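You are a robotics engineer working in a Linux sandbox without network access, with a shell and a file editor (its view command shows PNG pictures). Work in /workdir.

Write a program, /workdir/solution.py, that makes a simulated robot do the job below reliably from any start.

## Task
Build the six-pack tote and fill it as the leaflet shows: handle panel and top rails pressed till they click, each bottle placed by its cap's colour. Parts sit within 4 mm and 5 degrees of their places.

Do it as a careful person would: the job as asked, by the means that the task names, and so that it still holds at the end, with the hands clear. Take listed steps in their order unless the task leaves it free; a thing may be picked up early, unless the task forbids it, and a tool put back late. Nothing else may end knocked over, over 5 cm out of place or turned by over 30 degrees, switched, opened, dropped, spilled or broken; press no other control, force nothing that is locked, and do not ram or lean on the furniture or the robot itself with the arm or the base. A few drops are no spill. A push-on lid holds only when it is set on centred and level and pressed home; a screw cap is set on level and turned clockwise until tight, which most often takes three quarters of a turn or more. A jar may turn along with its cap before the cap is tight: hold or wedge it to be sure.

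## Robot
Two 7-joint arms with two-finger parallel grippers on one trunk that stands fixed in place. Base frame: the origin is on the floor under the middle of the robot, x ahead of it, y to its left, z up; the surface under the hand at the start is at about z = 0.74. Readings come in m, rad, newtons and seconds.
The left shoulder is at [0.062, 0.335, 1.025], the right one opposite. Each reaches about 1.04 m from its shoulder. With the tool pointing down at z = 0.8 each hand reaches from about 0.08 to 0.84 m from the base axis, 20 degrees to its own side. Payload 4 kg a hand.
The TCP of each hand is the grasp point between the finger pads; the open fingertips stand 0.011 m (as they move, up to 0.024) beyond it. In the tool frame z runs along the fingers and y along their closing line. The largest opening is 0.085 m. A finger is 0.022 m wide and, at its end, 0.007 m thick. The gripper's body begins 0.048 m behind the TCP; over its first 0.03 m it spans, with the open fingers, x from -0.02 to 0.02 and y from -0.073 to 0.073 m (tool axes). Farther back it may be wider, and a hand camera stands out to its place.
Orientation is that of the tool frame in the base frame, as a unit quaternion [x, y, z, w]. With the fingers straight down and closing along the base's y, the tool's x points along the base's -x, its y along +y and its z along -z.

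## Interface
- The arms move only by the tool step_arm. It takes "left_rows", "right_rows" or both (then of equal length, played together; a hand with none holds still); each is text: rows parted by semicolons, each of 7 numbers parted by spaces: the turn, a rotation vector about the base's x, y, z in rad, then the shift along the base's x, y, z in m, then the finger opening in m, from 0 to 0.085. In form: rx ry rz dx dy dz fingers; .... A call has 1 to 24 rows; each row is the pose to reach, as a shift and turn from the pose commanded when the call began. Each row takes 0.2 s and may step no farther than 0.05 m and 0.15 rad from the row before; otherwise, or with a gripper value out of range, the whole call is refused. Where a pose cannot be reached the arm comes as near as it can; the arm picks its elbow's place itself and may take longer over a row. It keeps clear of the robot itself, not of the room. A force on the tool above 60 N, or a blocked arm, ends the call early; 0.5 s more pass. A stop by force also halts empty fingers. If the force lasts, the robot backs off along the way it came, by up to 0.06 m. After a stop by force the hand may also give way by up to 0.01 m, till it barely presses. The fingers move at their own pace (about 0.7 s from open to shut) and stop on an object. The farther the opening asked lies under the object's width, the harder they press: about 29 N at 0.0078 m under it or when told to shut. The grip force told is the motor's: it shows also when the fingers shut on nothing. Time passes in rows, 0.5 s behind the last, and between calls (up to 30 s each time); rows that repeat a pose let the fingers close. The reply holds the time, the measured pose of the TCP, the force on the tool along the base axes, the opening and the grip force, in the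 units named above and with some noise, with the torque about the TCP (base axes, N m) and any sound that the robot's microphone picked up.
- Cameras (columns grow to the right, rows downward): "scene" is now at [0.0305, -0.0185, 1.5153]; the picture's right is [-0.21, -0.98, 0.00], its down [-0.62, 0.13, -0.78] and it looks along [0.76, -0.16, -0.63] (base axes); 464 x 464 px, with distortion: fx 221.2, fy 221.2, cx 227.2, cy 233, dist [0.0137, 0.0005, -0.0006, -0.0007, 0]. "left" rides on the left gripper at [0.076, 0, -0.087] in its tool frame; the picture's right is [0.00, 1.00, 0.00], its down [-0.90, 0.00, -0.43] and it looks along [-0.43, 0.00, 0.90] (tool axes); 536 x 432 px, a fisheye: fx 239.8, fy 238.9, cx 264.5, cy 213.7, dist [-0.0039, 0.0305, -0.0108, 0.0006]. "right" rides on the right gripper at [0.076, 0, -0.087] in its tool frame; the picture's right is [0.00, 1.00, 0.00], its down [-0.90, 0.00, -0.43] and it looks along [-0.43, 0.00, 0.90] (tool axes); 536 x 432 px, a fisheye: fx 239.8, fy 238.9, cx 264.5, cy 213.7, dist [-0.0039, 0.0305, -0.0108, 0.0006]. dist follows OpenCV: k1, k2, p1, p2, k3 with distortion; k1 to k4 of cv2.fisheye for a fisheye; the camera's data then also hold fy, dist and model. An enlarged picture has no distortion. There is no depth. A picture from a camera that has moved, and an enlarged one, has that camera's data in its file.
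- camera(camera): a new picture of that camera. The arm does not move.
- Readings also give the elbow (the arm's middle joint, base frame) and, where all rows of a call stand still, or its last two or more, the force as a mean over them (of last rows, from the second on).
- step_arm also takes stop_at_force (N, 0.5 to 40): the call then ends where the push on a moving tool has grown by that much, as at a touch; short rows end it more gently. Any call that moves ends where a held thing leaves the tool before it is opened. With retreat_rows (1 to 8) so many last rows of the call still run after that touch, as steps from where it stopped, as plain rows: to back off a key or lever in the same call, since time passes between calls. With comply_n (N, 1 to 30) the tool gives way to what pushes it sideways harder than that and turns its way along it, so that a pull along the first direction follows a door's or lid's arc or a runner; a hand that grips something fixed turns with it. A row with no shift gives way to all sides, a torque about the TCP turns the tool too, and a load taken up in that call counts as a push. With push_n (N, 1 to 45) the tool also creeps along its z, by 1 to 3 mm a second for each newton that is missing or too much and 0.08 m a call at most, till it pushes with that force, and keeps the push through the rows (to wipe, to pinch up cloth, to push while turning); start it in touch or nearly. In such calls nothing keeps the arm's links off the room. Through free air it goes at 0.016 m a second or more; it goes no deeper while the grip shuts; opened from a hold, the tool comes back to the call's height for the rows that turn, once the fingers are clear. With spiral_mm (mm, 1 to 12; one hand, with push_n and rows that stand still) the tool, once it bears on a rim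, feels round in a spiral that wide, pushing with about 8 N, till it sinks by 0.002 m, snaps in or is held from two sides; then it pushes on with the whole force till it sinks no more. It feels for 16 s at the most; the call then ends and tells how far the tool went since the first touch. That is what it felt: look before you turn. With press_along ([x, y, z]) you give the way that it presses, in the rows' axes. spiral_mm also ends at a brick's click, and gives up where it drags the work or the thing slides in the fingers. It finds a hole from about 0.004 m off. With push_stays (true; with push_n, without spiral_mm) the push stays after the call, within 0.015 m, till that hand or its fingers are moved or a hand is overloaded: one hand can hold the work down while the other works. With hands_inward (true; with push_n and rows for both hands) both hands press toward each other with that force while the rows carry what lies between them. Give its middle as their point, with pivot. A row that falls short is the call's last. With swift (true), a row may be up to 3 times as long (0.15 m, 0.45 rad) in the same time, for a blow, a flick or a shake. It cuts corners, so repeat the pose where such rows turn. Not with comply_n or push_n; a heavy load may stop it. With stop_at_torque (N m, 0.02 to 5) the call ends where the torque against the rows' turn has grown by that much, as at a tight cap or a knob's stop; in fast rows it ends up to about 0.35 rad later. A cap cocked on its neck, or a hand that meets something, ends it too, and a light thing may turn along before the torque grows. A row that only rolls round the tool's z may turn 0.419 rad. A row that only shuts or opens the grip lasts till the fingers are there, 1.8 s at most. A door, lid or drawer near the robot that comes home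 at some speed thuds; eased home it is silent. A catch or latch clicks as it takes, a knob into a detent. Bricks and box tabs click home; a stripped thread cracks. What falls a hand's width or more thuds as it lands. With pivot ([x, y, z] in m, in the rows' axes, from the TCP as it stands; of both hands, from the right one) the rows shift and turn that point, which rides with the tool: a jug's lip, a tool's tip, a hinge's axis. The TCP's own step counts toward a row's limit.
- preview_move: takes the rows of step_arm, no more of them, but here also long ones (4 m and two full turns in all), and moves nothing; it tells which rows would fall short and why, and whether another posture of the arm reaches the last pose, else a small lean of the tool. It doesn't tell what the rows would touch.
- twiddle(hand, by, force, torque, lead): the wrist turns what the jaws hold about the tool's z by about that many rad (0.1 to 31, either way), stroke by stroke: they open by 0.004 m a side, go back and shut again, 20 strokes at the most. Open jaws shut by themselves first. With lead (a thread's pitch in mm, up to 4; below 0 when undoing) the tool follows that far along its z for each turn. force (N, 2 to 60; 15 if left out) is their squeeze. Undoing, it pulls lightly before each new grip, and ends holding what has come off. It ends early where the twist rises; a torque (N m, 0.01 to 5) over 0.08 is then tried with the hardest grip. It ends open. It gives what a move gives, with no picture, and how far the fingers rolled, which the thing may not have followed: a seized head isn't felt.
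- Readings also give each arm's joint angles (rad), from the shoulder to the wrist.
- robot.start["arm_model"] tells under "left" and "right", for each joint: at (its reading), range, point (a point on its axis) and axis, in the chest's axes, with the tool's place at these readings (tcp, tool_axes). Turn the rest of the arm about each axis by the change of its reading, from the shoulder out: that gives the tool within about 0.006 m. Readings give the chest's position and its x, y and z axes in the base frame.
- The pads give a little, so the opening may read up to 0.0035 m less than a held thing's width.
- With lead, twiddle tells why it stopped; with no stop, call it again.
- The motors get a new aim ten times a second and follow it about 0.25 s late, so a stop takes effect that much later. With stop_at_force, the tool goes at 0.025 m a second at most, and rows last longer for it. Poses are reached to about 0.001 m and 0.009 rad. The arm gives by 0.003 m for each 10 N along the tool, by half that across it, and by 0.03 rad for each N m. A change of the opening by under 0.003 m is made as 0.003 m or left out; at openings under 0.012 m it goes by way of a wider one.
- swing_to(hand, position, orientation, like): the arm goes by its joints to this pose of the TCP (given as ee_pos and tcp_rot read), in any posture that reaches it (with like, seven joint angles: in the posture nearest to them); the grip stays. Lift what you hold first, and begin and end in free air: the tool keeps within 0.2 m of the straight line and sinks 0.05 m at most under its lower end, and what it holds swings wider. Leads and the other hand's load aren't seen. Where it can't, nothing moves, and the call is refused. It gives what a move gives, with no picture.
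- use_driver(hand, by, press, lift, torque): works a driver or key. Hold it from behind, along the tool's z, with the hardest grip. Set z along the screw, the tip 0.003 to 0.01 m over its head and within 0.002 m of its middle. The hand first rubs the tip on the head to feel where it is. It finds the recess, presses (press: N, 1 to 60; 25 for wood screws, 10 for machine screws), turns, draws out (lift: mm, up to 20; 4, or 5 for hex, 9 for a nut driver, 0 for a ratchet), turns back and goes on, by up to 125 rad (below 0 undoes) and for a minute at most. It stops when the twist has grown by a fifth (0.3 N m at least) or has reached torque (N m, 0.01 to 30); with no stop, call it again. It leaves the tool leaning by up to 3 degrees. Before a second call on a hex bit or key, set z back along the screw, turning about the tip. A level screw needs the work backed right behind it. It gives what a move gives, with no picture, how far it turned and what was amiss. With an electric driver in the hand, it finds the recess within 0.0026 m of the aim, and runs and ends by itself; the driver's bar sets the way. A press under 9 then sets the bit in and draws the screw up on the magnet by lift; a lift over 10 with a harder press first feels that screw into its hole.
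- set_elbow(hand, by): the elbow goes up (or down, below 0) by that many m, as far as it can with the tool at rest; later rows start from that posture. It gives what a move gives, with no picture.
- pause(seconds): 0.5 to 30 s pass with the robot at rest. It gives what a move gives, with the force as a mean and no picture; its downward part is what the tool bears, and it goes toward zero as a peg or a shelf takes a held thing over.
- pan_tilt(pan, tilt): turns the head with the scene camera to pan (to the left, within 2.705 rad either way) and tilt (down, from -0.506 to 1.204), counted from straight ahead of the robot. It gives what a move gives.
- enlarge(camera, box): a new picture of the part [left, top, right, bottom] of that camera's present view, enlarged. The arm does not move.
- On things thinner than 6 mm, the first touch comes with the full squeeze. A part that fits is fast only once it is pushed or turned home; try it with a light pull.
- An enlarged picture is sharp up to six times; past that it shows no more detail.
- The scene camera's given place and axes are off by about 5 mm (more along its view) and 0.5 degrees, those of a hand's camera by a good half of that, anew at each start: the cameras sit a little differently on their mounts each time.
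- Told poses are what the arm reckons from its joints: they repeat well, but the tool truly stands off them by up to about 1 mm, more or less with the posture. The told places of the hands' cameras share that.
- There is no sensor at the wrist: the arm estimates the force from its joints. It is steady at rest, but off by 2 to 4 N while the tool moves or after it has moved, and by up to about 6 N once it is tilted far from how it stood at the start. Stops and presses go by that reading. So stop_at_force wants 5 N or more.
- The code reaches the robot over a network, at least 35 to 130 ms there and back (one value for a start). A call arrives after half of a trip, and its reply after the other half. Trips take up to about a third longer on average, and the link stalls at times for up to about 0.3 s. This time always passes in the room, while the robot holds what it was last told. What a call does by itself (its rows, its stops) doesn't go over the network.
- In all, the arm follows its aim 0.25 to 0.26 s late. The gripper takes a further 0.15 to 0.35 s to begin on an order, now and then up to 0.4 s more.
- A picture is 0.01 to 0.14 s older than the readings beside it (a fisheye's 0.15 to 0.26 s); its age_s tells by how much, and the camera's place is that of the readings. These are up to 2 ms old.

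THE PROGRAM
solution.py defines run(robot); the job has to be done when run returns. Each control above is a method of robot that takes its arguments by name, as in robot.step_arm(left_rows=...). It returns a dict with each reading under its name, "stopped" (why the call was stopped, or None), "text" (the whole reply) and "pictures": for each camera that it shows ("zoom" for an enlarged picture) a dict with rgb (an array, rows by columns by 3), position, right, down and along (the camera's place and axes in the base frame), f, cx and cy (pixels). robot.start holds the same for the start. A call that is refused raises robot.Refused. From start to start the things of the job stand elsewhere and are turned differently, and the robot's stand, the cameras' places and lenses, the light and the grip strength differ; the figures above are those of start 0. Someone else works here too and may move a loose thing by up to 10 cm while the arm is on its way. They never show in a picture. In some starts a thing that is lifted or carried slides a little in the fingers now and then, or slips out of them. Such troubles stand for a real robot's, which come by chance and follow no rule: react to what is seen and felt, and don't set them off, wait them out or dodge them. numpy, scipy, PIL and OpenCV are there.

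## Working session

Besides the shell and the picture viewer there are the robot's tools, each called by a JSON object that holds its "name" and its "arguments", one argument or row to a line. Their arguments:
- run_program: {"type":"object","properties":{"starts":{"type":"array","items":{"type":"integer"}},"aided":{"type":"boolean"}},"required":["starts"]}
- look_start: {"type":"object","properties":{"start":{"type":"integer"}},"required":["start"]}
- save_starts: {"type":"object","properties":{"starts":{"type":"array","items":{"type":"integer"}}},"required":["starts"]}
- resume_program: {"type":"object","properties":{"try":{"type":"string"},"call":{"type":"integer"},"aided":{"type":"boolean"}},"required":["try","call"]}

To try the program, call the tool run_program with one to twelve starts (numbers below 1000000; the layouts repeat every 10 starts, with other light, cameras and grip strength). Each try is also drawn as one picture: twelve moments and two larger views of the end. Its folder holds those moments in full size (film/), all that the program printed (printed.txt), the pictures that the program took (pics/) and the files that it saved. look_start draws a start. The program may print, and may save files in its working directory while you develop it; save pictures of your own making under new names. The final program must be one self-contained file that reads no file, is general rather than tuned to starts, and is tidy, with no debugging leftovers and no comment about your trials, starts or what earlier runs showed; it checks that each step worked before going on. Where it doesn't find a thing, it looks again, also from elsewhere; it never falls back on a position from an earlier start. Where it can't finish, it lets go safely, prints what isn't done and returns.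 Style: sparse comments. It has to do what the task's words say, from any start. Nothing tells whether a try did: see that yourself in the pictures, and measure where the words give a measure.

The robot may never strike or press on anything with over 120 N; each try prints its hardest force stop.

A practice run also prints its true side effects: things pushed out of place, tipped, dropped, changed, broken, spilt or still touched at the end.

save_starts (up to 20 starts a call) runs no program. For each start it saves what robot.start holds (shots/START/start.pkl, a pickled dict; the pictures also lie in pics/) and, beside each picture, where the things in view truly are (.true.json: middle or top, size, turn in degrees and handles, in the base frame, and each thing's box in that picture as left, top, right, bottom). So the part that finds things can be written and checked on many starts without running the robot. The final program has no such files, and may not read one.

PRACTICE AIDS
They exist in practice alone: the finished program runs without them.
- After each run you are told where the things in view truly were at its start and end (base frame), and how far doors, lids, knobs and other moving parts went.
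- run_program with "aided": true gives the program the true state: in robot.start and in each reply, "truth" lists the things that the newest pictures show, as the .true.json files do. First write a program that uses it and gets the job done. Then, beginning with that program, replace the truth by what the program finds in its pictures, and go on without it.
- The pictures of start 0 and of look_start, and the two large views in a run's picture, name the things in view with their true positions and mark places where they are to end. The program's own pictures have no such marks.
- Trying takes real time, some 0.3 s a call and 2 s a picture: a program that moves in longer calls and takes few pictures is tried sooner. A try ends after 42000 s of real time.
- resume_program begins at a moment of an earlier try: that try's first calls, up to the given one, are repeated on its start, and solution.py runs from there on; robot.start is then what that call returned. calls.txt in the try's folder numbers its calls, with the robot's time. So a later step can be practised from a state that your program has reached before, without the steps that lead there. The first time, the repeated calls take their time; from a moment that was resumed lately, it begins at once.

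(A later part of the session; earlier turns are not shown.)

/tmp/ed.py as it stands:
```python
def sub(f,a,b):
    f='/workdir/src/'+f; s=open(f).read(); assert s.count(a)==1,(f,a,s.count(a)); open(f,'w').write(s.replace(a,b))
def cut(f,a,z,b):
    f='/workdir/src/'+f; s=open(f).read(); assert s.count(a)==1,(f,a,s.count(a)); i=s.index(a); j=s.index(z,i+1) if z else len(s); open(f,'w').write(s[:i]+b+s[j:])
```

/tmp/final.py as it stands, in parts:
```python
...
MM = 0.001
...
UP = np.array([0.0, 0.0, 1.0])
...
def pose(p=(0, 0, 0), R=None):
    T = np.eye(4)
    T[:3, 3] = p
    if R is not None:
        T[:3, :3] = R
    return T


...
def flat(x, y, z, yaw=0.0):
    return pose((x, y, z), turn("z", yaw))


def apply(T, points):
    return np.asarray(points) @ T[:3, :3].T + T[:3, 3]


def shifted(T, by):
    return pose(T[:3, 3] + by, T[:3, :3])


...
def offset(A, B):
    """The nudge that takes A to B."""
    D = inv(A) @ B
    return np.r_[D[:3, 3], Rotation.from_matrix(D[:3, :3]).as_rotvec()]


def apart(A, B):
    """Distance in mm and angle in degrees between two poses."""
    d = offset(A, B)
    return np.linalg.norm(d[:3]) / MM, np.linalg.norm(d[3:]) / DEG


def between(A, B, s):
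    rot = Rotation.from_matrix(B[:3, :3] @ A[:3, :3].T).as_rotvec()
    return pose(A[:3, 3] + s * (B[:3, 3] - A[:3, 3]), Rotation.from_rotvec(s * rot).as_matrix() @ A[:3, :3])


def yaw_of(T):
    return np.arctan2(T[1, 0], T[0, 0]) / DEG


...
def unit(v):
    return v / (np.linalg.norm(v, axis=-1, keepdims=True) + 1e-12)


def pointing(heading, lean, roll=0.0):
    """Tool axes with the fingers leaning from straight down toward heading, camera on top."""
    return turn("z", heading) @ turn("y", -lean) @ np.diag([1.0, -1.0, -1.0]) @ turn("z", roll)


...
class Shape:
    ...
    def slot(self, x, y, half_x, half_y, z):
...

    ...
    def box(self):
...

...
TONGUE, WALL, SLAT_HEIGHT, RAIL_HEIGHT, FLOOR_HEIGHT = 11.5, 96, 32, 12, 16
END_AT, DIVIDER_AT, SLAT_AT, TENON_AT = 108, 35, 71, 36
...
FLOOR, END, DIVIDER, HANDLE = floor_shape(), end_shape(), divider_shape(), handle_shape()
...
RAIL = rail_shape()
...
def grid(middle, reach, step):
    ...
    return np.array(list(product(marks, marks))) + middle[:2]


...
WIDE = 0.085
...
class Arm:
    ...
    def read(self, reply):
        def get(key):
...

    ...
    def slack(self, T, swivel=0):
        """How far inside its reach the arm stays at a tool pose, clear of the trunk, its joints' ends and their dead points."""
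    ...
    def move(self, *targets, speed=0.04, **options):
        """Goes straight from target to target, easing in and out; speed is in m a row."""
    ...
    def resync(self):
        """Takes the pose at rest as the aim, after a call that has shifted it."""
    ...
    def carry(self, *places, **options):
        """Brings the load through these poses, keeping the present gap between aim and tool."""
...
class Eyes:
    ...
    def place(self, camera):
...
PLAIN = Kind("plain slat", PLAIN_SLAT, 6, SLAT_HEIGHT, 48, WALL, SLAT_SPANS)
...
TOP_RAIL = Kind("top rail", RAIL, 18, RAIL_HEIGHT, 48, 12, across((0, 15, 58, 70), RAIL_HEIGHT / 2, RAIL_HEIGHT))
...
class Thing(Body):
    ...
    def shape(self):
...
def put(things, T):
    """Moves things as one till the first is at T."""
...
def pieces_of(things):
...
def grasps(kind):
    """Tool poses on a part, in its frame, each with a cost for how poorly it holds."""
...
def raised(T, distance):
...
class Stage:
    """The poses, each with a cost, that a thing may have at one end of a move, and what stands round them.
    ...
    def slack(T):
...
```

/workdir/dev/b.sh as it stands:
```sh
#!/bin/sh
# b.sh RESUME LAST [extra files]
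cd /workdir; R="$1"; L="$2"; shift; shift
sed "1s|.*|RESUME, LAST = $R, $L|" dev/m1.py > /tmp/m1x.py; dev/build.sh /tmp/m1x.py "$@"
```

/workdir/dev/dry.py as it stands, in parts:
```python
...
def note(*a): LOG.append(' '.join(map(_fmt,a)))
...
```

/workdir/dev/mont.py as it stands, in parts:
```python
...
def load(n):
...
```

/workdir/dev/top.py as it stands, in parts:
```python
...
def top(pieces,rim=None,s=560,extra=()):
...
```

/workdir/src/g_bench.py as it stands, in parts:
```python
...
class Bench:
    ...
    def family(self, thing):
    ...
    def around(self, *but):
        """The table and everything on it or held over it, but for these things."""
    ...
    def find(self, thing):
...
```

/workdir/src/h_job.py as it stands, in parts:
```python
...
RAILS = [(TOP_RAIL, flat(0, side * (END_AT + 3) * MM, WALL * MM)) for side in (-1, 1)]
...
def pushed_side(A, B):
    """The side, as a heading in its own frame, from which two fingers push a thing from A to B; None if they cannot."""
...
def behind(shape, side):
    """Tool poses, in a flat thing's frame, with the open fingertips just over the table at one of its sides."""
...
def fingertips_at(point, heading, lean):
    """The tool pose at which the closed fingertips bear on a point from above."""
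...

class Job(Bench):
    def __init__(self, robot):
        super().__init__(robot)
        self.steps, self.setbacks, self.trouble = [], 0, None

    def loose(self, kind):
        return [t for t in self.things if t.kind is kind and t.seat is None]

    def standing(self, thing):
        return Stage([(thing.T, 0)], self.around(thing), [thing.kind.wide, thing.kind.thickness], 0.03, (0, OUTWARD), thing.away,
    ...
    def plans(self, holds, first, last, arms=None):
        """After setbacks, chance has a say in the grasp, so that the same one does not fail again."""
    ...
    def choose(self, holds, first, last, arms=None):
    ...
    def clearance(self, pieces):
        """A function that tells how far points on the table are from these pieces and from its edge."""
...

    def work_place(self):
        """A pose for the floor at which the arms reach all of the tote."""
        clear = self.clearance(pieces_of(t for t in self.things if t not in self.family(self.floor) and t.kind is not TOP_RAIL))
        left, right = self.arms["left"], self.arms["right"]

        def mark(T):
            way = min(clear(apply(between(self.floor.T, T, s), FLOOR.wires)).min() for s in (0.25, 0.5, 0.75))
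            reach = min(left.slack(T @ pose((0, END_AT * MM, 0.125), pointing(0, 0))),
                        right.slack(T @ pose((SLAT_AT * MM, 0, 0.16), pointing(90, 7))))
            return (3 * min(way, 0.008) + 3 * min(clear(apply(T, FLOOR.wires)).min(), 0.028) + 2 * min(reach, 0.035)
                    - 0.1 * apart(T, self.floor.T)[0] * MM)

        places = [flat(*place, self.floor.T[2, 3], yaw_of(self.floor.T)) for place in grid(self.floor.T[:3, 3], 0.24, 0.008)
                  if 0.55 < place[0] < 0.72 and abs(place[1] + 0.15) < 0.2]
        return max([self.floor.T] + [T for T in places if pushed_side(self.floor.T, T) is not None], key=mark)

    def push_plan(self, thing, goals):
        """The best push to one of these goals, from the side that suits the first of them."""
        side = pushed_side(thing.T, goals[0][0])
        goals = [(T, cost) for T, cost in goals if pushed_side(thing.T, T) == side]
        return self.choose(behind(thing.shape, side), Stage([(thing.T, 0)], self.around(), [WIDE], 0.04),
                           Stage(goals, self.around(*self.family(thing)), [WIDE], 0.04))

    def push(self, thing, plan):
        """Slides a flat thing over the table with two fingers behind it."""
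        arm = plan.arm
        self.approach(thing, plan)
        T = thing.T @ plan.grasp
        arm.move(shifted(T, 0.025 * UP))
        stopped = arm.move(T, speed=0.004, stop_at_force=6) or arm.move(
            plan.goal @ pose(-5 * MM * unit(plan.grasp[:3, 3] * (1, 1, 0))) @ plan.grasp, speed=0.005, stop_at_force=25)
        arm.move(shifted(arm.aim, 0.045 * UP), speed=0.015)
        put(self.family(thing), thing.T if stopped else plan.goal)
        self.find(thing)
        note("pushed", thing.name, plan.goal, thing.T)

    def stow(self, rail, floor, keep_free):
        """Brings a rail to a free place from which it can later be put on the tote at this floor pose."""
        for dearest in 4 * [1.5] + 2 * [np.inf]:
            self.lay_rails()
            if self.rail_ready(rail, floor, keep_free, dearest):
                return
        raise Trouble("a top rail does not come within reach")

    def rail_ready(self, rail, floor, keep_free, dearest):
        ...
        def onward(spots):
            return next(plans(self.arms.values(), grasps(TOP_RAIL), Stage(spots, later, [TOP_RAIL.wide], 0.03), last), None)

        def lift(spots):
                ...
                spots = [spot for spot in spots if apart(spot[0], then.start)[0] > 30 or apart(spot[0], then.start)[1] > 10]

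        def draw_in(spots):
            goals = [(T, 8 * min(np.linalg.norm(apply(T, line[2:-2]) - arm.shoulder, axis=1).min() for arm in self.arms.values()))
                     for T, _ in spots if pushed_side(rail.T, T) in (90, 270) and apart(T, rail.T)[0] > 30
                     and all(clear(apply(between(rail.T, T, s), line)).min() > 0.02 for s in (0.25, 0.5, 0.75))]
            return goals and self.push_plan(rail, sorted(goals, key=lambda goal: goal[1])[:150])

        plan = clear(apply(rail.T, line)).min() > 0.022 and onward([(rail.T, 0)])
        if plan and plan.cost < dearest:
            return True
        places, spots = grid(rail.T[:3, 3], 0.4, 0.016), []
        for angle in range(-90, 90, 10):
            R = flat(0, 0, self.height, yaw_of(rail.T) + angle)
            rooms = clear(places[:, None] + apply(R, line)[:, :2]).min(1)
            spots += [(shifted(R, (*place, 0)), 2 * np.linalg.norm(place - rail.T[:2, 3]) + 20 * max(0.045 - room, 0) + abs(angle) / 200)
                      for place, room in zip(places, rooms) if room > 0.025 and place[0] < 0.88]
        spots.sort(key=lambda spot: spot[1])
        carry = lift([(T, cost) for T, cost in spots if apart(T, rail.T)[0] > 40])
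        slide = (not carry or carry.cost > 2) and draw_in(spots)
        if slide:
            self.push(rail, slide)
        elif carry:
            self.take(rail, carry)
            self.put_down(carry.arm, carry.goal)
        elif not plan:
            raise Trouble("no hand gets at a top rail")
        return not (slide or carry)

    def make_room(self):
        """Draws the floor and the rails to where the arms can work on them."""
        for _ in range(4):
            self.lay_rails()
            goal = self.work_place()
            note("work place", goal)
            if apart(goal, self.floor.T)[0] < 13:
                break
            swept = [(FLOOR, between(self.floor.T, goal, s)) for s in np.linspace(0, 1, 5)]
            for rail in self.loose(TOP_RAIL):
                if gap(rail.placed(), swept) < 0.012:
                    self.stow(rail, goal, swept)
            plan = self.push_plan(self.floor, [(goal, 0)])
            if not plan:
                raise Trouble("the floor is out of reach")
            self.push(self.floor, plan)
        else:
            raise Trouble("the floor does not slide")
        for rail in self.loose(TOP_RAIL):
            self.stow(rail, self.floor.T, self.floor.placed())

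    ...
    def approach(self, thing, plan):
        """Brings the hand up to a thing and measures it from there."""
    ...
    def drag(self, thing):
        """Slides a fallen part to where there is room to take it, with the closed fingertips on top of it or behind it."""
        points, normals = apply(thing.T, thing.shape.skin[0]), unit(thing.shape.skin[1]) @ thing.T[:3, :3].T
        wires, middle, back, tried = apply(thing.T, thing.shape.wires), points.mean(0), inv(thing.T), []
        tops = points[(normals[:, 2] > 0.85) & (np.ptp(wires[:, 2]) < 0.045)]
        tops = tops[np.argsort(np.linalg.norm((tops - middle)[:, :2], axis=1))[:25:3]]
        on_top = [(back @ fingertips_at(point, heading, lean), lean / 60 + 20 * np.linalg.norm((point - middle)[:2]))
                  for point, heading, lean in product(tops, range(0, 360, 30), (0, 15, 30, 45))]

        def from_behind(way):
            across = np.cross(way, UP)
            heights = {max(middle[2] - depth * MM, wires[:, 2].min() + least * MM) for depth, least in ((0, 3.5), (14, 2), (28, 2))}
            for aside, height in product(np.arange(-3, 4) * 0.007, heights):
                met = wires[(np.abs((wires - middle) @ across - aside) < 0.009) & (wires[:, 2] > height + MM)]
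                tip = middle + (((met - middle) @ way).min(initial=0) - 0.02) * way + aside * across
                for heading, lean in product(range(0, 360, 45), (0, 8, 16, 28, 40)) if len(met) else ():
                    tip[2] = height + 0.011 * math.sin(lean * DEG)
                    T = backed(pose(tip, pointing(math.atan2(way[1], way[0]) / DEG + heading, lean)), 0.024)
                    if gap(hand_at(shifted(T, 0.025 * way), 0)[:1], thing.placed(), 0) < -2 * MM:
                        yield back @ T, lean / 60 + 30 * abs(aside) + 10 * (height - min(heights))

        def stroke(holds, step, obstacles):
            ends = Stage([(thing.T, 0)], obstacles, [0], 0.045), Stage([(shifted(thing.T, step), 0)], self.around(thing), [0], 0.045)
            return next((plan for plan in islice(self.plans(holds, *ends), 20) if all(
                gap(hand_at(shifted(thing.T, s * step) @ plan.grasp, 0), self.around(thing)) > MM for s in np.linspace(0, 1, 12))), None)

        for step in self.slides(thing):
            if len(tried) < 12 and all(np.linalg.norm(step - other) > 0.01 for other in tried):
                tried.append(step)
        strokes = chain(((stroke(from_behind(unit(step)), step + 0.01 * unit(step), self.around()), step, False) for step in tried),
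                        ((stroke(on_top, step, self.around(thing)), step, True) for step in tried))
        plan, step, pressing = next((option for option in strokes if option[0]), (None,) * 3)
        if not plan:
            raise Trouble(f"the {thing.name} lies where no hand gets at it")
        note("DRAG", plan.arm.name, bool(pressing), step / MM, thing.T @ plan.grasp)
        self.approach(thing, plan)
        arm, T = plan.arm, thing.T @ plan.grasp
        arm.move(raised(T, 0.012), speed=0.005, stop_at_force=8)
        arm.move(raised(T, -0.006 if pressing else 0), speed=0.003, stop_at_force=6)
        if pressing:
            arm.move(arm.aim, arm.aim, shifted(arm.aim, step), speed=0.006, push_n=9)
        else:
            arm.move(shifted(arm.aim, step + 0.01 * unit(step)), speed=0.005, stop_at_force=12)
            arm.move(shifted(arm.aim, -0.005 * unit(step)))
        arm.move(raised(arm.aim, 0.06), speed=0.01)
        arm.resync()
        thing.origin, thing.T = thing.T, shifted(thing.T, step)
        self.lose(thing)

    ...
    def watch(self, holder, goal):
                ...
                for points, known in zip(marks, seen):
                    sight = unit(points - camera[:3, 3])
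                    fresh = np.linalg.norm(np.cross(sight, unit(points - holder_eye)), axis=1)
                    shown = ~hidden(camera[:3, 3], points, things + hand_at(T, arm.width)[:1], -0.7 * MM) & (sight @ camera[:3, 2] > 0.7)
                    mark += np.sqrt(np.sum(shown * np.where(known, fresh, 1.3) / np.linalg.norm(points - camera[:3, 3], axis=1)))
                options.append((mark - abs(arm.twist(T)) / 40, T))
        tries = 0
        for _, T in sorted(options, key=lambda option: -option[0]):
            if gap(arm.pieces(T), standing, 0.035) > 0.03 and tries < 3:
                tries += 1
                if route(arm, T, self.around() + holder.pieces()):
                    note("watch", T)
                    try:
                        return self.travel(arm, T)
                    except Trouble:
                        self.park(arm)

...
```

```bash
cd /workdir; python3 - <<'E'
exec(open('/tmp/ed.py').read())
sub('h_job.py',"""class Job(Bench):
""","""def on_top(point, leans):
    \"\"\"Tool poses with the closed fingertips on a point, each with a cost.\"\"\"
    return [(fingertips_at(point, heading, lean), lean / 60) for heading, lean in product(range(0, 360, 30), leans)]


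class Job(Bench):
""")
cut('h_job.py',"    def work_place(self):","    def stow(self, rail",'''    def work_place(self):
        """A pose for the floor at which the arms reach all of the tote, and its walls leave room to take the slats."""
        clear = self.clearance(pieces_of(t for t in self.things if t not in self.family(self.floor) and t.kind is not TOP_RAIL))
        left, right = self.arms["left"], self.arms["right"]
        slats = np.reshape([apply(t.T, [(-0.03, 0, 0), (0.03, 0, 0)]) for t in self.loose(PLAIN)], (-1, 2, 3))

        def mark(T):
            way = min(clear(apply(between(self.floor.T, T, s), FLOOR.wires)).min() for s in (0.25, 0.5, 0.75))
            reach = min(left.slack(T @ pose((0, END_AT * MM, 0.125), pointing(0, 0))),
                        right.slack(T @ pose((SLAT_AT * MM, 0, 0.16), pointing(90, 7))))
            beside = (np.abs(apply(inv(T), slats)) - FLOOR.box[-1])[..., :2].max((1, 2)).min(initial=0.06)
            return (3 * min(way, 0.008) + 3 * min(clear(apply(T, FLOOR.wires)).min(), 0.028) + 2 * min(reach, 0.035) + beside
                    - 0.1 * apart(T, self.floor.T)[0] * MM - 0.015 * (pushed_side(self.floor.T, T) is None))

        places = [flat(*place, self.floor.T[2, 3], yaw_of(self.floor.T)) for place in grid(self.floor.T[:3, 3], 0.24, 0.008)
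                  if 0.55 < place[0] < 0.72 and abs(place[1] + 0.15) < 0.2]
        best = max(places, key=mark)
        return best if mark(best) > mark(self.floor.T) + 0.018 else self.floor.T

    def push_plan(self, thing, goals):
        """The best push to one of these goals, with two fingers behind a thing, from the side that suits the first of them."""
        side = pushed_side(thing.T, goals[0][0])
        goals = [(T, cost) for T, cost in goals if pushed_side(thing.T, T) == side]
        return side is not None and self.choose(behind(thing.shape, side), Stage([(thing.T, 0)], self.around(), [WIDE], 0.04),
                                                Stage(goals, self.around(*self.family(thing)), [WIDE], 0.04))

    def draw_plan(self, thing, goals):
        """The best way to take a flat thing to one of these goals with the fingertips on top of it."""
        point, others = (0.015 * (thing is self.floor), 0, thing.shape.box[-1, 2]), self.around(thing)
        return self.choose(on_top(point, range(0, 61, 10)), Stage([(thing.T, 0)], others, [0], 0.03), Stage(goals, others, [0], 0.03))

    def draw(self, arm, T, step):
        """Presses the closed fingertips on a thing at T and takes it along over the table."""
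        arm.move(raised(T, -0.006), speed=0.003, stop_at_force=6)
        arm.move(arm.aim, arm.aim, shifted(arm.aim, step), speed=0.005, push_n=9, press_along=[0, 0, -1])
        arm.move(raised(arm.aim, 0.05), speed=0.01)
        arm.resync()

    def push(self, thing, plan):
        """Slides a flat thing over the table, with two fingers behind it or the closed ones on top."""
        arm, stopped = plan.arm, None
        self.approach(thing, plan)
        T = thing.T @ plan.grasp
        arm.move(raised(T, 0.025))
        if plan.widths[0]:
            stopped = arm.move(T, speed=0.004, stop_at_force=6) or arm.move(
                plan.goal @ pose(-5 * MM * unit(plan.grasp[:3, 3] * (1, 1, 0))) @ plan.grasp, speed=0.005, stop_at_force=25)
            arm.move(raised(arm.aim, 0.045), speed=0.015)
        else:
            self.draw(arm, T, (plan.goal - thing.T)[:3, 3] * (1, 1, 0))
        put(self.family(thing), thing.T if stopped else plan.goal)
        self.find(thing)
        note("pushed", thing.name, bool(plan.widths[0]), T, plan.goal, thing.T)

''')
sub('h_job.py',"""            return next(plans(self.arms.values(), grasps(TOP_RAIL), Stage(spots, later, [TOP_RAIL.wide], 0.03), last), None)
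""","""            first = Stage(spots, later + [(RAIL, floor @ seat) for _, seat in RAILS], [TOP_RAIL.wide], 0.03)
            return next(plans(self.arms.values(), grasps(TOP_RAIL), first, last), None)
""")
cut('h_job.py',"        def draw_in(spots):","        plan = clear(apply(rail.T, line))",'''        def slide_in(spots, planner):
            goals = [(T, 8 * min(np.linalg.norm(apply(T, line[2:-2]) - arm.shoulder, axis=1).min() for arm in self.arms.values()))
                     for T in spots if apart(T, rail.T)[0] > 30
                     and all(clear(apply(between(rail.T, T, s), line)).min() > min(room_now, 0.02) for s in (0.25, 0.5, 0.75))]
            return goals and planner(rail, sorted(goals, key=lambda goal: goal[1])[:150])

''')
sub('h_job.py',"""        plan = clear(apply(rail.T, line)).min() > 0.022 and onward([(rail.T, 0)])
""","""        room_now = clear(apply(rail.T, line)).min()
        plan = room_now > 0.022 and onward([(rail.T, 0)])
""")
sub('h_job.py',"""        slide = (not carry or carry.cost > 2) and draw_in(spots)
""","""        slide = (not carry or carry.cost > 2) and slide_in([T for T, _ in spots if pushed_side(rail.T, T) in (90, 270)], self.push_plan)
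        if not (slide or carry):
            slide = slide_in([T for T, _ in spots if apart(T, rail.T)[1] < 2], self.draw_plan)
""")
sub('h_job.py',"""            plan = self.push_plan(self.floor, [(goal, 0)])
""","""            plan = self.push_plan(self.floor, [(goal, 0)]) or self.draw_plan(self.floor, [(goal, 0)])
""")
cut('h_job.py',"        on_top = [(back @ fingertips_at","        def from_behind(way):",'''        pressed = [(back @ T, cost + 20 * np.linalg.norm((point - middle)[:2])) for point in tops for T, cost in on_top(point, (0, 15, 30, 45))]

''')
sub('h_job.py',"stroke(on_top, step,","stroke(pressed, step,")
cut('h_job.py',"        arm.move(raised(T, -0.006 if pressing else 0)","        thing.origin, thing.T = thing.T, shifted(thing.T, step)",'''        if pressing:
            self.draw(arm, T, step)
        else:
            arm.move(T, speed=0.003, stop_at_force=6)
            arm.move(shifted(arm.aim, step + 0.01 * unit(step)), speed=0.005, stop_at_force=12)
            arm.move(shifted(arm.aim, -0.005 * unit(step)), raised(arm.aim, 0.06), speed=0.01)
''')
sub('h_job.py',"> 0.03 and tries < 3:","> 0.03 and tries < 8:")
E
cat > /tmp/force_top.py <<'E'
Job.push_plan = lambda self, thing, goals: None
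_choose = Job.choose
E
dev/b.sh None 0 /tmp/force_top.py
(for s in 8 13 115 125 126 128; do python3 dev/dry.py $s $((s+1)); done > /tmp/d0.txt 2>&1 &); for s in 11 12 109 114 123 116; do timeout 200 python3 dev/dry.py $s $((s+1)); done; cat /tmp/d0.txt
```

```text
11 ok 19 108s maxcost 2.9 []
12 ok 19 107s maxcost 2.4 []
109 ok 19 85s maxcost 5.1 []
114 ok 19 77s maxcost 1.4 []
123 ok 19 92s maxcost 2.4 []
Still running in the background as job /tmp/bash_jobs.1000/9f1d286f7c25 (pid 11747).
```

```bash
cd /workdir; cat /tmp/bash_jobs.1000/9f1d286f7c25/stdout; cat /tmp/d0.txt; pgrep -fa dry.py; tail -3 solution.py; grep -n "def draw" src/h_job.py
```

```text
11 ok 19 108s maxcost 2.9 []
12 ok 19 107s maxcost 2.4 []
109 ok 19 85s maxcost 5.1 []
114 ok 19 77s maxcost 1.4 []
123 ok 19 92s maxcost 2.4 []
116 FAIL RuntimeError('gave up: no plain slat can be brought to its place') 10 129s maxcost 1.5 ['AGAIN no plain slat can be brought to its place']
8 ok 19 90s maxcost 1.4 []
13 ok 19 75s maxcost 1.4 []
115 ok 19 82s maxcost 1.4 []
125 ok 19 84s maxcost 1.4 []
126 ok 19 76s maxcost 2.3 []
128 ok 19 112s maxcost 1.4 ['NOWATCH top rail']
8 ok 19 90s maxcost 1.4 []
13 ok 19 75s maxcost 1.4 []
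115 ok 19 82s maxcost 1.4 []
125 ok 19 84s maxcost 1.4 []
126 ok 19 76s maxcost 2.3 []
128 ok 19 112s maxcost 1.4 ['NOWATCH top rail']
    for a in job.arms.values(): a.rest = pose((0.47, 0.77 * a.side, 1.12), pointing(42 * a.side, 18))
Job.push_plan = lambda self, thing, goals: None
_choose = Job.choose
117:    def draw_plan(self, thing, goals):
122:    def draw(self, arm, T, step):
281:    def draw_near(self, arm):
```

{"name": "run_program", "arguments": {
  "starts": [6,7,2,5]
}}

```text
start 6: the program ran to its end; ended at 333 s after 208 calls; force stops 0; side effects: none; picture: runs/026_start6/film.png
truly, at the start (base frame, m): tote floor middle [0.733, -0.151, 0.748], turned -90.0 degrees; end panel middle [0.72, 0.088, 0.806], turned -93.0 degrees; cross divider middle [0.716, 0.012, 0.787], turned -3.0 degrees; end panel middle [0.722, 0.126, 0.806], turned -93.0 degrees; cross divider middle [0.718, 0.05, 0.787], turned -3.0 degrees; plain slat middle [0.723, -0.31, 0.762], turned 1.0 degrees; plain slat middle [0.723, -0.344, 0.762], turned 1.0 degrees; name slat middle [0.724, -0.378, 0.762], turned 1.0 degrees; name slat middle [0.724, -0.412, 0.762], turned 1.0 degrees; plain slat middle [0.725, -0.446, 0.762], turned 1.0 degrees; plain slat middle [0.725, -0.48, 0.762], turned 1.0 degrees; yellow-capped bottle middle [0.602, 0.361, 0.853], turned -152.0 degrees; red-capped bottle middle [0.713, 0.269, 0.853], turned 153.0 degrees; blue-capped bottle middle [0.949, 0.232, 0.853], turned -177.0 degrees; yellow-capped bottle middle [0.685, -0.607, 0.853], turned -58.0 degrees; red-capped bottle middle [0.89, -0.555, 0.853], turned 22.0 degrees
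truly, at the end (base frame, m): tote floor middle [0.612, -0.156, 0.748], turned -88.0 degrees; end panel middle [0.72, 0.088, 0.806], turned -93.0 degrees; cross divider middle [0.716, 0.012, 0.787], turned -3.0 degrees; end panel middle [0.722, 0.126, 0.806], turned -93.0 degrees; cross divider middle [0.718, 0.05, 0.787], turned -3.0 degrees; plain slat middle [0.723, -0.31, 0.762], turned 1.0 degrees; plain slat middle [0.723, -0.344, 0.762], turned 1.0 degrees; name slat middle [0.724, -0.378, 0.762], turned 1.0 degrees; name slat middle [0.724, -0.412, 0.762], turned 1.0 degrees; plain slat middle [0.725, -0.446, 0.762], turned 1.0 degrees; plain slat middle [0.725, -0.48, 0.762], turned 1.0 degrees; yellow-capped bottle middle [0.602, 0.361, 0.853], turned -152.0 degrees; red-capped bottle middle [0.713, 0.269, 0.853], turned 153.0 degrees; blue-capped bottle middle [0.949, 0.232, 0.853], turned -177.0 degrees; yellow-capped bottle middle [0.685, -0.607, 0.853], turned -58.0 degrees; red-capped bottle middle [0.89, -0.555, 0.853], turned 22.0 degrees

start 7: the program ran to its end; ended at 501 s after 312 calls; force stops 0; side effects: none; picture: runs/026_start7/film.png
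truly, at the start (base frame, m): tote floor middle [0.747, -0.148, 0.748], turned -95.0 degrees; end panel middle [0.674, 0.111, 0.806], turned -75.0 degrees; cross divider middle [0.693, 0.037, 0.787], turned 15.0 degrees; end panel middle [0.664, 0.148, 0.806], turned -75.0 degrees; cross divider middle [0.683, 0.074, 0.787], turned 15.0 degrees; plain slat middle [0.794, -0.349, 0.762], turned -21.0 degrees; plain slat middle [0.782, -0.381, 0.762], turned -21.0 degrees; name slat middle [0.77, -0.413, 0.762], turned -21.0 degrees; name slat middle [0.758, -0.445, 0.762], turned -21.0 degrees; plain slat middle [0.746, -0.477, 0.762], turned -21.0 degrees; plain slat middle [0.733, -0.508, 0.762], turned -21.0 degrees; yellow-capped bottle middle [0.614, 0.316, 0.853], turned 98.0 degrees; red-capped bottle middle [0.7, 0.289, 0.853], turned -102.0 degrees; blue-capped bottle middle [0.909, 0.249, 0.853], turned -120.0 degrees; yellow-capped bottle middle [0.708, -0.612, 0.853], turned -80.0 degrees; red-capped bottle middle [0.938, -0.55, 0.853], turned -44.0 degrees
truly, at the end (base frame, m): tote floor middle [0.586, -0.164, 0.748], turned -95.0 degrees; end panel middle [0.674, 0.111, 0.806], turned -75.0 degrees; cross divider middle [0.693, 0.037, 0.787], turned 15.0 degrees; end panel middle [0.664, 0.148, 0.806], turned -75.0 degrees; cross divider middle [0.683, 0.074, 0.787], turned 15.0 degrees; plain slat middle [0.794, -0.349, 0.762], turned -21.0 degrees; plain slat middle [0.782, -0.381, 0.762], turned -21.0 degrees; name slat middle [0.77, -0.413, 0.762], turned -21.0 degrees; name slat middle [0.758, -0.445, 0.762], turned -21.0 degrees; plain slat middle [0.746, -0.477, 0.762], turned -21.0 degrees; plain slat middle [0.733, -0.508, 0.762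], turned -21.0 degrees; yellow-capped bottle middle [0.614, 0.316, 0.853], turned 98.0 degrees; red-capped bottle middle [0.7, 0.289, 0.853], turned -102.0 degrees; blue-capped bottle middle [0.909, 0.249, 0.853], turned -120.0 degrees; yellow-capped bottle middle [0.708, -0.612, 0.853], turned -80.0 degrees; red-capped bottle middle [0.938, -0.55, 0.853], turned -44.0 degrees
RuntimeError('gave up: the floor does not slide')

start 2: the program ran to its end; ended at 436 s after 241 calls; force stops 0; side effects: none; picture: runs/026_start2/film.png
truly, at the start (base frame, m): tote floor middle [0.709, -0.131, 0.748], turned -96.0 degrees; end panel middle [0.661, 0.135, 0.806], turned -91.0 degrees; cross divider middle [0.659, 0.059, 0.787], turned -1.0 degrees; end panel middle [0.662, 0.173, 0.806], turned -91.0 degrees; cross divider middle [0.66, 0.097, 0.787], turned -1.0 degrees; plain slat middle [0.664, -0.353, 0.762], turned 27.0 degrees; plain slat middle [0.679, -0.384, 0.762], turned 27.0 degrees; name slat middle [0.694, -0.414, 0.762], turned 27.0 degrees; name slat middle [0.71, -0.444, 0.762], turned 27.0 degrees; plain slat middle [0.725, -0.475, 0.762], turned 27.0 degrees; plain slat middle [0.74, -0.505, 0.762], turned 27.0 degrees; yellow-capped bottle middle [0.6, 0.298, 0.853], turned -28.0 degrees; red-capped bottle middle [0.761, 0.382, 0.853], turned -63.0 degrees; blue-capped bottle middle [0.921, 0.286, 0.853], turned -67.0 degrees; yellow-capped bottle middle [0.74, -0.607, 0.853], turned 91.0 degrees; red-capped bottle middle [0.942, -0.589, 0.853], turned 135.0 degrees
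truly, at the end (base frame, m): tote floor middle [0.63, -0.12, 0.748], turned -94.0 degrees; end panel middle [0.661, 0.135, 0.806], turned -91.0 degrees; cross divider middle [0.659, 0.059, 0.787], turned -1.0 degrees; end panel middle [0.662, 0.173, 0.806], turned -91.0 degrees; cross divider middle [0.66, 0.097, 0.787], turned -1.0 degrees; plain slat middle [0.664, -0.353, 0.762], turned 27.0 degrees; plain slat middle [0.679, -0.384, 0.762], turned 27.0 degrees; name slat middle [0.694, -0.414, 0.762], turned 27.0 degrees; name slat middle [0.71, -0.444, 0.762], turned 27.0 degrees; plain slat middle [0.725, -0.475, 0.762], turned 27.0 degrees; plain slat middle [0.74, -0.505, 0.762], turned 27.0 degrees; yellow-capped bottle middle [0.6, 0.298, 0.853], turned -28.0 degrees; red-capped bottle middle [0.761, 0.382, 0.853], turned -63.0 degrees; blue-capped bottle middle [0.921, 0.286, 0.853], turned -67.0 degrees; yellow-capped bottle middle [0.74, -0.607, 0.853], turned 91.0 degrees; red-capped bottle middle [0.942, -0.589, 0.853], turned 135.0 degrees

start 5: the program ran to its end; ended at 556 s after 323 calls; force stops 0; side effects: none; picture: runs/026_start5/film.png
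truly, at the start (base frame, m): tote floor middle [0.712, -0.169, 0.748], turned -91.0 degrees; end panel middle [0.714, 0.121, 0.806], turned -87.0 degrees; cross divider middle [0.718, 0.045, 0.787], turned 3.0 degrees; end panel middle [0.711, 0.159, 0.806], turned -87.0 degrees; cross divider middle [0.716, 0.083, 0.787], turned 3.0 degrees; plain slat middle [0.668, -0.366, 0.762], turned 16.0 degrees; plain slat middle [0.677, -0.399, 0.762], turned 16.0 degrees; name slat middle [0.686, -0.432, 0.762], turned 16.0 degrees; name slat middle [0.696, -0.465, 0.762], turned 16.0 degrees; plain slat middle [0.705, -0.497, 0.762], turned 16.0 degrees; plain slat middle [0.714, -0.53, 0.762], turned 16.0 degrees; yellow-capped bottle middle [0.568, 0.308, 0.853], turned 148.0 degrees; red-capped bottle middle [0.751, 0.313, 0.853], turned 154.0 degrees; blue-capped bottle middle [0.901, 0.304, 0.853], turned -15.0 degrees; yellow-capped bottle middle [0.708, -0.638, 0.853], turned -70.0 degrees; red-capped bottle middle [0.891, -0.6, 0.853], turned -133.0 degrees
truly, at the end (base frame, m): tote floor middle [0.625, -0.139, 0.748], turned -91.0 degrees; end panel middle [0.714, 0.121, 0.806], turned -87.0 degrees; cross divider middle [0.718, 0.045, 0.787], turned 3.0 degrees; end panel middle [0.711, 0.159, 0.806], turned -87.0 degrees; cross divider middle [0.716, 0.083, 0.787], turned 3.0 degrees; plain slat middle [0.668, -0.366, 0.762], turned 16.0 degrees; plain slat middle [0.677, -0.399, 0.762], turned 16.0 degrees; name slat middle [0.686, -0.432, 0.762], turned 16.0 degrees; name slat middle [0.696, -0.465, 0.762], turned 16.0 degrees; plain slat middle [0.705, -0.497, 0.762], turned 16.0 degrees; plain slat middle [0.714, -0.53, 0.762], turned 16.0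 degrees; yellow-capped bottle middle [0.568, 0.308, 0.853], turned 148.0 degrees; red-capped bottle middle [0.751, 0.313, 0.853], turned 154.0 degrees; blue-capped bottle middle [0.901, 0.304, 0.853], turned -15.0 degrees; yellow-capped bottle middle [0.708, -0.638, 0.853], turned -70.0 degrees; red-capped bottle middle [0.891, -0.6, 0.853], turned -133.0 degrees
```

```bash
cd /workdir; for s in 6 7 2 5; do echo == $s; grep -E "pushed|work place|AGAIN|STOP|TEXT|DROP" runs/026_start$s/notes.txt | grep -v "TEXT stops" | cut -c1-200 | head -16; done
```

```text
== 6
  57   90 work place [605.4 -151.1 755.8|0.00 0.00 -0.13]
  88  138 STOP in row 12 (right hand): the force on the tool changed by as much as
  96  152 pushed floor False [753.4 -148.6 781.4|-180.00 -9.97 29.83] [605.4 -151.1 755.8|0.00 0.00 -0.13] [624.4 -149.9 755.5|-0.02 0.00 1.22]
 100  152 work place [600.4 -149.9 755.5|0.00 0.00 1.22]
 106  165 STOP in row 12 (right hand): the force on the tool changed by as much as
 111  174 pushed floor False [638.8 -149.2 779.5|179.97 0.04 31.18] [600.4 -149.9 755.5|0.00 0.00 1.22] [615.8 -149.4 755.4|-0.02 0.02 1.23]
 115  174 work place [599.8 -149.4 755.4|0.00 0.00 1.23]
 121  187 STOP in row 12 (right hand): the force on the tool changed by as much as
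 128  197 pushed floor False [630.1 -149.2 779.5|179.97 0.05 31.22] [599.8 -149.4 755.4|0.00 0.00 1.23] [615.8 -149.2 755.3|-0.04 -0.00 1.22]
 129  197 work place [599.8 -149.2 755.3|0.00 0.00 1.22]
 135  208 STOP in row 12 (right hand): the force on the tool changed by as much as
 142  218 pushed floor False [631.4 -150.5 779.5|179.94 0.02 31.37] [599.8 -149.2 755.3|0.00 0.00 1.22] [643.2 -161.7 755.4|-0.05 0.01 1.62]
 142  218 AGAIN the floor does not slide
 143  218 work place [603.2 -153.7 755.4|0.00 0.00 1.62]
 149  229 STOP in row 12 (right hand): the force on the tool changed by as much as
 156  239 pushed floor False [657.4 -161.9 779.6|179.95 0.05 31.62] [603.2 -153.7 755.4|0.00 0.00 1.62] [642.9 -161.6 755.5|-0.05 0.02 1.62]
== 7
  56   94 work place [618.8 -148.8 756.1|0.00 0.00 -5.17]
  83  152 STOP in row 12 (right hand): the force on the tool changed by as much as
  89  167 pushed floor False [768.6 -147.8 782.1|179.96 -10.05 24.83] [618.8 -148.8 756.1|0.00 0.00 -5.17] [635.4 -147.6 756.0|0.00 -0.00 -3.93]
  91  167 work place [619.4 -147.6 756.0|0.00 0.00 -3.93]
  97  179 STOP in row 12 (right hand): the force on the tool changed by as much as
 102  188 pushed floor False [650.7 -148.8 780.2|179.99 -0.02 26.04] [619.4 -147.6 756.0|0.00 0.00 -3.93] [635.2 -147.6 756.0|0.00 0.00 -3.93]
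 104  188 work place [619.2 -147.6 756.0|0.00 0.00 -3.93]
 110  200 STOP in row 12 (right hand): the force on the tool changed by as much as
 117  210 pushed floor False [650.4 -149.1 780.0|179.99 -0.01 26.05] [619.2 -147.6 756.0|0.00 0.00 -3.93] [635.2 -147.6 755.8|0.01 -0.03 -3.93]
 119  210 work place [619.2 -147.6 755.8|0.00 0.00 -3.93]
 125  222 STOP in row 12 (right hand): the force on the tool changed by as much as
 132  232 pushed floor False [650.7 -149.1 779.9|179.97 -0.03 26.05] [619.2 -147.6 755.8|0.00 0.00 -3.93] [585.1 -164.5 755.8|-0.01 -0.01 -4.97]
 132  232 AGAIN the floor does not slide
 134  232 work place [617.1 -156.5 755.8|0.00 0.00 -4.97]
 140  244 STOP in row 12 (right hand): the force on the tool changed by as much as
 147  254 pushed floor False [600.3 -165.8 779.9|179.99 -0.01 25.00] [617.1 -156.5 755.8|0.00 0.00 -4.97] [585.6 -164.5 755.5|0.02 0.01 -4.95]
== 2
  58   98 work place [621.8 -115.9 755.9|0.00 0.00 -5.60]
  84  159 STOP in row 12 (right hand): the force on the tool changed by as much as
  91  171 pushed floor False [730.0 -130.6 781.3|179.99 -9.94 24.38] [621.8 -115.9 755.9|0.00 0.00 -5.60] [641.2 -119.8 756.0|-0.02 0.03 -2.70]
  92  171 work place [625.2 -119.8 756.0|0.00 0.00 -2.70]
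  98  184 STOP in row 12 (right hand): the force on the tool changed by as much as
 105  194 pushed floor False [655.5 -120.2 779.8|179.97 0.07 27.30] [625.2 -119.8 756.0|0.00 0.00 -2.70] [641.1 -119.8 756.0|-0.02 0.03 -2.70]
 106  194 work place [625.1 -119.8 756.0|0.00 0.00 -2.70]
 112  207 STOP in row 12 (right hand): the force on the tool changed by as much as
 117  217 pushed floor False [656.1 -119.9 779.7|179.96 0.06 27.29] [625.1 -119.8 756.0|0.00 0.00 -2.70] [640.9 -119.7 756.1|-0.01 0.04 -2.69]
 118  217 work place [624.9 -119.7 756.1|0.00 0.00 -2.69]
 124  230 STOP in row 12 (right hand): the force on the tool changed by as much as
 129  239 pushed floor False [655.7 -120.5 779.9|179.97 0.07 27.30] [624.9 -119.7 756.1|0.00 0.00 -2.69] [640.7 -119.7 756.1|-0.01 0.04 -2.68]
 129  239 AGAIN the floor does not slide
 130  239 work place [624.7 -119.7 756.1|0.00 0.00 -2.68]
 136  251 STOP in row 12 (right hand): the force on the tool changed by as much as
 141  261 pushed floor False [655.1 -119.9 780.1|179.98 0.08 27.35] [624.7 -119.7 756.1|0.00 0.00 -2.68] [640.5 -119.8 756.1|-0.01 0.04 -2.68]
== 5
  56   90 work place [623.1 -136.8 755.9|0.00 0.00 -0.61]
 143  245 STOP in row 12 (right hand): the force on the tool changed by as much as
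 151  259 pushed floor False [727.2 -168.3 780.3|179.97 -0.05 29.42] [623.1 -136.8 755.9|0.00 0.00 -0.61] [711.6 -168.7 755.7|0.00 -0.01 -0.61]
 153  259 work place [623.6 -136.7 755.7|0.00 0.00 -0.61]
 159  271 STOP in row 12 (right hand): the force on the tool changed by as much as
 166  283 pushed floor False [725.6 -169.6 779.9|180.00 -0.00 29.35] [623.6 -136.7 755.7|0.00 0.00 -0.61] [711.0 -168.7 755.8|-0.00 -0.01 -0.63]
 168  283 work place [623.0 -136.7 755.8|0.00 0.00 -0.63]
 174  296 STOP in row 12 (right hand): the force on the tool changed by as much as
 181  308 pushed floor False [725.7 -169.4 779.7|179.98 0.00 29.35] [623.0 -136.7 755.8|0.00 0.00 -0.63] [711.3 -168.6 755.7|0.00 -0.01 -0.63]
 182  308 work place [623.3 -136.6 755.7|0.00 0.00 -0.63]
 188  321 STOP in row 12 (right hand): the force on the tool changed by as much as
 195  334 pushed floor False [725.5 -169.3 779.9|179.98 -0.01 29.36] [623.3 -136.6 755.7|0.00 0.00 -0.63] [710.9 -168.6 755.8|-0.01 -0.02 -0.64]
 195  334 AGAIN the floor does not slide
 196  334 work place [622.9 -136.6 755.8|0.00 0.00 -0.64]
 202  346 STOP in row 12 (right hand): the force on the tool changed by as much as
 207  358 pushed floor False [725.7 -169.7 779.9|-179.95 -0.00 -0.62] [622.9 -136.6 755.8|0.00 0.00 -0.64] [631.2 -139.0 755.8|0.01 0.00 -0.65]
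```

```bash
cd /workdir; cat /tmp/w.py; python3 /tmp/w.py 026_start5 right 143 152;  python3 /tmp/w.py 026_start7 right 124 130; python3 /tmp/w.py 026_start6 right 88 94;  for s in 6 7 2 5; do grep -E "pushed top" runs/026_start$s/notes.txt | cut -c1-200; done; python3 - <<'E'
import pickle
d=pickle.load(open('/workdir/runs/026_start7/log.pkl','rb'))['log']
for i in range(124,128): print(d[i][0],{k:(v if k!='right_rows' else v[-70:]) for k,v in d[i][1].items()}); print([l for l in d[i][2]['text'].splitlines() if not l.startswith(('left','chest','head','right_j','right_e','right j'))])
E
```

```text
import pickle,sys,numpy as np
np.set_printoptions(precision=1,suppress=True,linewidth=200)
d=pickle.load(open('/workdir/runs/%s/log.pkl'%sys.argv[1],'rb')); h=sys.argv[2]
for i in range(int(sys.argv[3]),int(sys.argv[4])):
    n,k,r=d['log'][i-1]
    if h+'_ee_pos' in r and (h+'_rows' in k or k.get('hand')==h): print(i,n[:5],'%.1f'%r['t'],np.array(r[h+'_ee_pos'])*1000,'F',np.array(r[h+'_ft_force']),'M',np.round(r[h+'_ft_torque'],2).tolist(),'w %.1f'%(r[h+'_gripper_width']*1000),r[h+'_grasp_force'],(r['stopped'] or '')[:50],[l for l in r['text'].splitlines() if 'sound' in l.lower()])
143 step_ 245.2 [ 727.8 -168.4  780. ] F [ 0.1 -1.7  1.4] M [0.32, -0.03, 0.0] w 0.0 30.7 stopped in row 12 (right hand): the force on the t []
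144 step_ 250.2 [ 644.5 -139.   779.9] F [ 5.4 -2.2 10.3] M [0.06, -0.08, -0.03] w 0.0 27.9  []
145 step_ 251.9 [ 638.4 -137.1  822.1] F [-0.8  0.6  1.1] M [0.01, -0.04, -0.18] w 0.0 30.5  []
146 step_ 253.1 [ 638.4 -137.   821.7] F [-0.7  0.7  1. ] M [0.01, -0.04, -0.18] w 0.0 30.5  []
147 step_ 257.6 [ 469.9 -770.3 1119.8] F [-2.3 -0.5  0. ] M [0.12, -0.24, -0.14] w 0.0 30.7  []
148 set_e 259.1 [ 470.  -769.9 1120.1] F [-1.1 -1.4  0.8] M [0.32, 0.01, -0.21] w 0.0 30.6  []
124 step_ 219.6 [ 650.  -148.3  804.9] F [-0.5  1.6  0.8] M [-0.14, 0.01, -0.06] w 0.0 33.5  []
125 step_ 222.5 [ 650.4 -148.6  780.3] F [-1.6  1.2  0.5] M [-0.06, -0.08, -0.1] w 0.0 32.4 stopped in row 12 (right hand): the force on the t []
126 step_ 224.5 [ 639.1 -148.6  780. ] F [ 3.2 -0.4  9.9] M [-0.03, -0.1, -0.05] w 0.0 32.4  []
127 step_ 226.4 [ 634.1 -148.4  823.2] F [-2.3  1.1 -0.3] M [-0.07, -0.1, -0.1] w 0.0 33.5  []
128 step_ 227.6 [ 634.  -148.5  822.9] F [-2.3  1.1 -0.3] M [-0.07, -0.1, -0.1] w 0.0 33.9  []
129 step_ 232.1 [ 469.5 -770.5 1120.4] F [-0.6  0.9  1.8] M [-0.2, 0.19, -0.08] w 0.0 33.4  []
88 step_ 138.2 [ 753.5 -148.8  781.2] F [-0.8 -0.6  0.3] M [0.15, -0.2, 0.05] w 0.0 25.4 stopped in row 12 (right hand): the force on the t []
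89 step_ 141.8 [ 697.2 -147.1  780.2] F [ 1.1  0.5 11.3] M [0.0, -0.32, -0.04] w 0.0 23.6  []
90 step_ 145.2 [ 630.6 -146.8  780.4] F [ 0.6  0.5 12.1] M [0.1, -0.39, 0.11] w 0.0 24.9  []
91 step_ 146.9 [ 626.1 -147.9  822.3] F [-1.2  0.  -3.7] M [0.0, -0.33, 0.04] w 0.0 27.2  []
92 step_ 148.1 [ 625.9 -147.9  821.8] F [-1.3  0.  -3.7] M [0.0, -0.34, 0.04] w 0.0 27.5  []
93 step_ 152.5 [ 470.4 -769.7 1120.3] F [-1.1  1.5 -1.3] M [-0.29, -0.27, 0.05] w 0.0 27.6  []
 185  296 pushed top rail False [903.4 -54.4 775.8|-180.00 -50.00 -6.05] [739.9 -135.7 739.9|0.00 0.00 -96.01] [743.3 -133.2 739.9|0.00 -0.00 -95.40]
step_arm {'right_rows': '59 0.00000; -0.00000 -0.00000 0.00000 0.00000 0.00000 -0.03100 0.00000', 'stop_at_force': 6}
['t: 222.5', 'right_tcp_rot: [0.974, 0.227, -0.001, 0.001]', 'right_ft_force: [-1.6, 1.2, 0.5]', 'right_ft_torque: [-0.06, -0.08, -0.1]', 'right_gripper_width: 0.0', 'right_grasp_force: 32.4', "stopped in row 12 (right hand): the force on the tool changed by as much as was asked; the commanded pose now lies on the row's line, as far along as the tool got"]
step_arm {'right_rows': '000 0.00000; 0.00000 0.00000 -0.00000 -0.01649 0.00041 0.00000 0.00000', 'push_n': 9, 'press_along': [0, 0, -1]}
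['t: 224.5', 'right_tcp_rot: [0.974, 0.228, 0.007, 0.002]', 'right_ft_force: [3.2, -0.4, 9.9]', 'right_ft_torque: [-0.03, -0.1, -0.05]', 'right_gripper_width: 0.0', 'right_grasp_force: 32.4']
step_arm {'right_rows': '500 0.00000; -0.00000 0.00000 -0.00000 0.00000 0.00000 0.05000 0.00000'}
['t: 226.4', 'right_tcp_rot: [0.974, 0.228, 0.0, 0.001]', 'right_ft_force: [-2.3, 1.1, -0.3]', 'right_ft_torque: [-0.07, -0.1, -0.1]', 'right_gripper_width: 0.0', 'right_grasp_force: 33.5']
step_arm {'right_rows': '00000 0.00000; 0.00000 0.00000 0.00000 0.00000 0.00000 0.00000 0.00000'}
['t: 227.6', 'right_tcp_rot: [0.974, 0.228, 0.0, 0.001]', 'right_ft_force: [-2.3, 1.1, -0.3]', 'right_mean force: [-2.22, 1.21, -0.37]', 'right_ft_torque: [-0.07, -0.1, -0.1]', 'right_gripper_width: 0.0', 'right_grasp_force: 33.9']
```

```bash
cd /workdir; python3 - <<'E'
exec(open('/tmp/ed.py').read())
cut('h_job.py',"    def draw_plan(self, thing, goals):","    def draw(self, arm",'''    def draw_plan(self, thing, goals):
        """The best way to take a flat thing to one of these goals, with the fingertips on a rail or hooked in the floor's middle slot."""
        holds = on_top(RAIL_HEIGHT * MM * UP, range(0, 61, 10))
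        if thing is self.floor:
            holds = on_top((0, 0.013 * unit(offset(thing.T, goals[0][0])[:2])[1], -2 * MM), (30, 40, 50), 180)
        return self.choose(holds, Stage([(thing.T, 0)], self.around(thing), [0], 0.03),
                           Stage(goals, self.around(*self.family(thing)), [0], 0.03))

''')
sub('h_job.py',"def on_top(point, leans):","def on_top(point, leans, step=30):")
sub('h_job.py',"product(range(0, 360, 30), leans)]","product(range(0, 360, step), leans)]")
sub('h_job.py',"push_n=9, press_along","push_n=7, press_along")
E
cat > /tmp/force_top.py <<'E'
Job.push_plan = lambda self, thing, goals: None
_mr = Job.make_room
def make_room(self):
    _mr(self)
    if not self.__dict__.get('extra'):
        self.extra = 1; T = self.floor.T
        for step in ((0.01, -0.025, 0), (-0.01, 0.03, 0)):
            plan = self.draw_plan(self.floor, [(shifted(self.floor.T, step), 0)])
            if plan: self.push(self.floor, plan)
Job.make_room = make_room
E
dev/b.sh None 0 /tmp/force_top.py; grep -v "^ \|^Trace\|^$\|approach\|took\|swing\|down\|seat\|CHECK\|thread\|watch" /tmp/dry/116.txt | cut -c1-190 | head -8
```

```text
work place [619.0 -147.4 756.0|0.00 0.00 7.21]
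pushed floor True [846.5 -110.8 757.1|180.00 -20.00 7.21] [619.0 -147.4 756.0|0.00 0.00 7.21] [619.0 -147.4 756.0|0.00 0.00 7.21]
work place [619.0 -147.4 756.0|0.00 0.00 7.21]
pushed top rail True [918.1 -208.2 758.5|180.00 -41.00 -17.49] [784.3 -185.4 740.0|0.00 0.00 62.51] [784.3 -185.4 740.0|0.00 0.00 62.51]
PLAN end panel left 0.58 [742.2 120.2 845.2|180.00 -7.00 4.81] [605.4 -40.3 843.2|180.00 -7.00 -172.79]
PLAN end panel left 0.86 [655.3 151.1 859.9|180.00 -50.00 4.81] [549.2 -265.1 857.9|180.00 -50.00 7.21]
PLAN divider left 0.46 [755.3 83.2 820.3|180.00 -30.00 4.81] [633.3 -180.9 818.3|180.00 -30.00 7.21]
PLAN divider left -0.71 [738.6 43.7 819.9|180.00 -14.00 4.81] [604.7 -114.0 817.9|180.00 -14.00 7.21]
```

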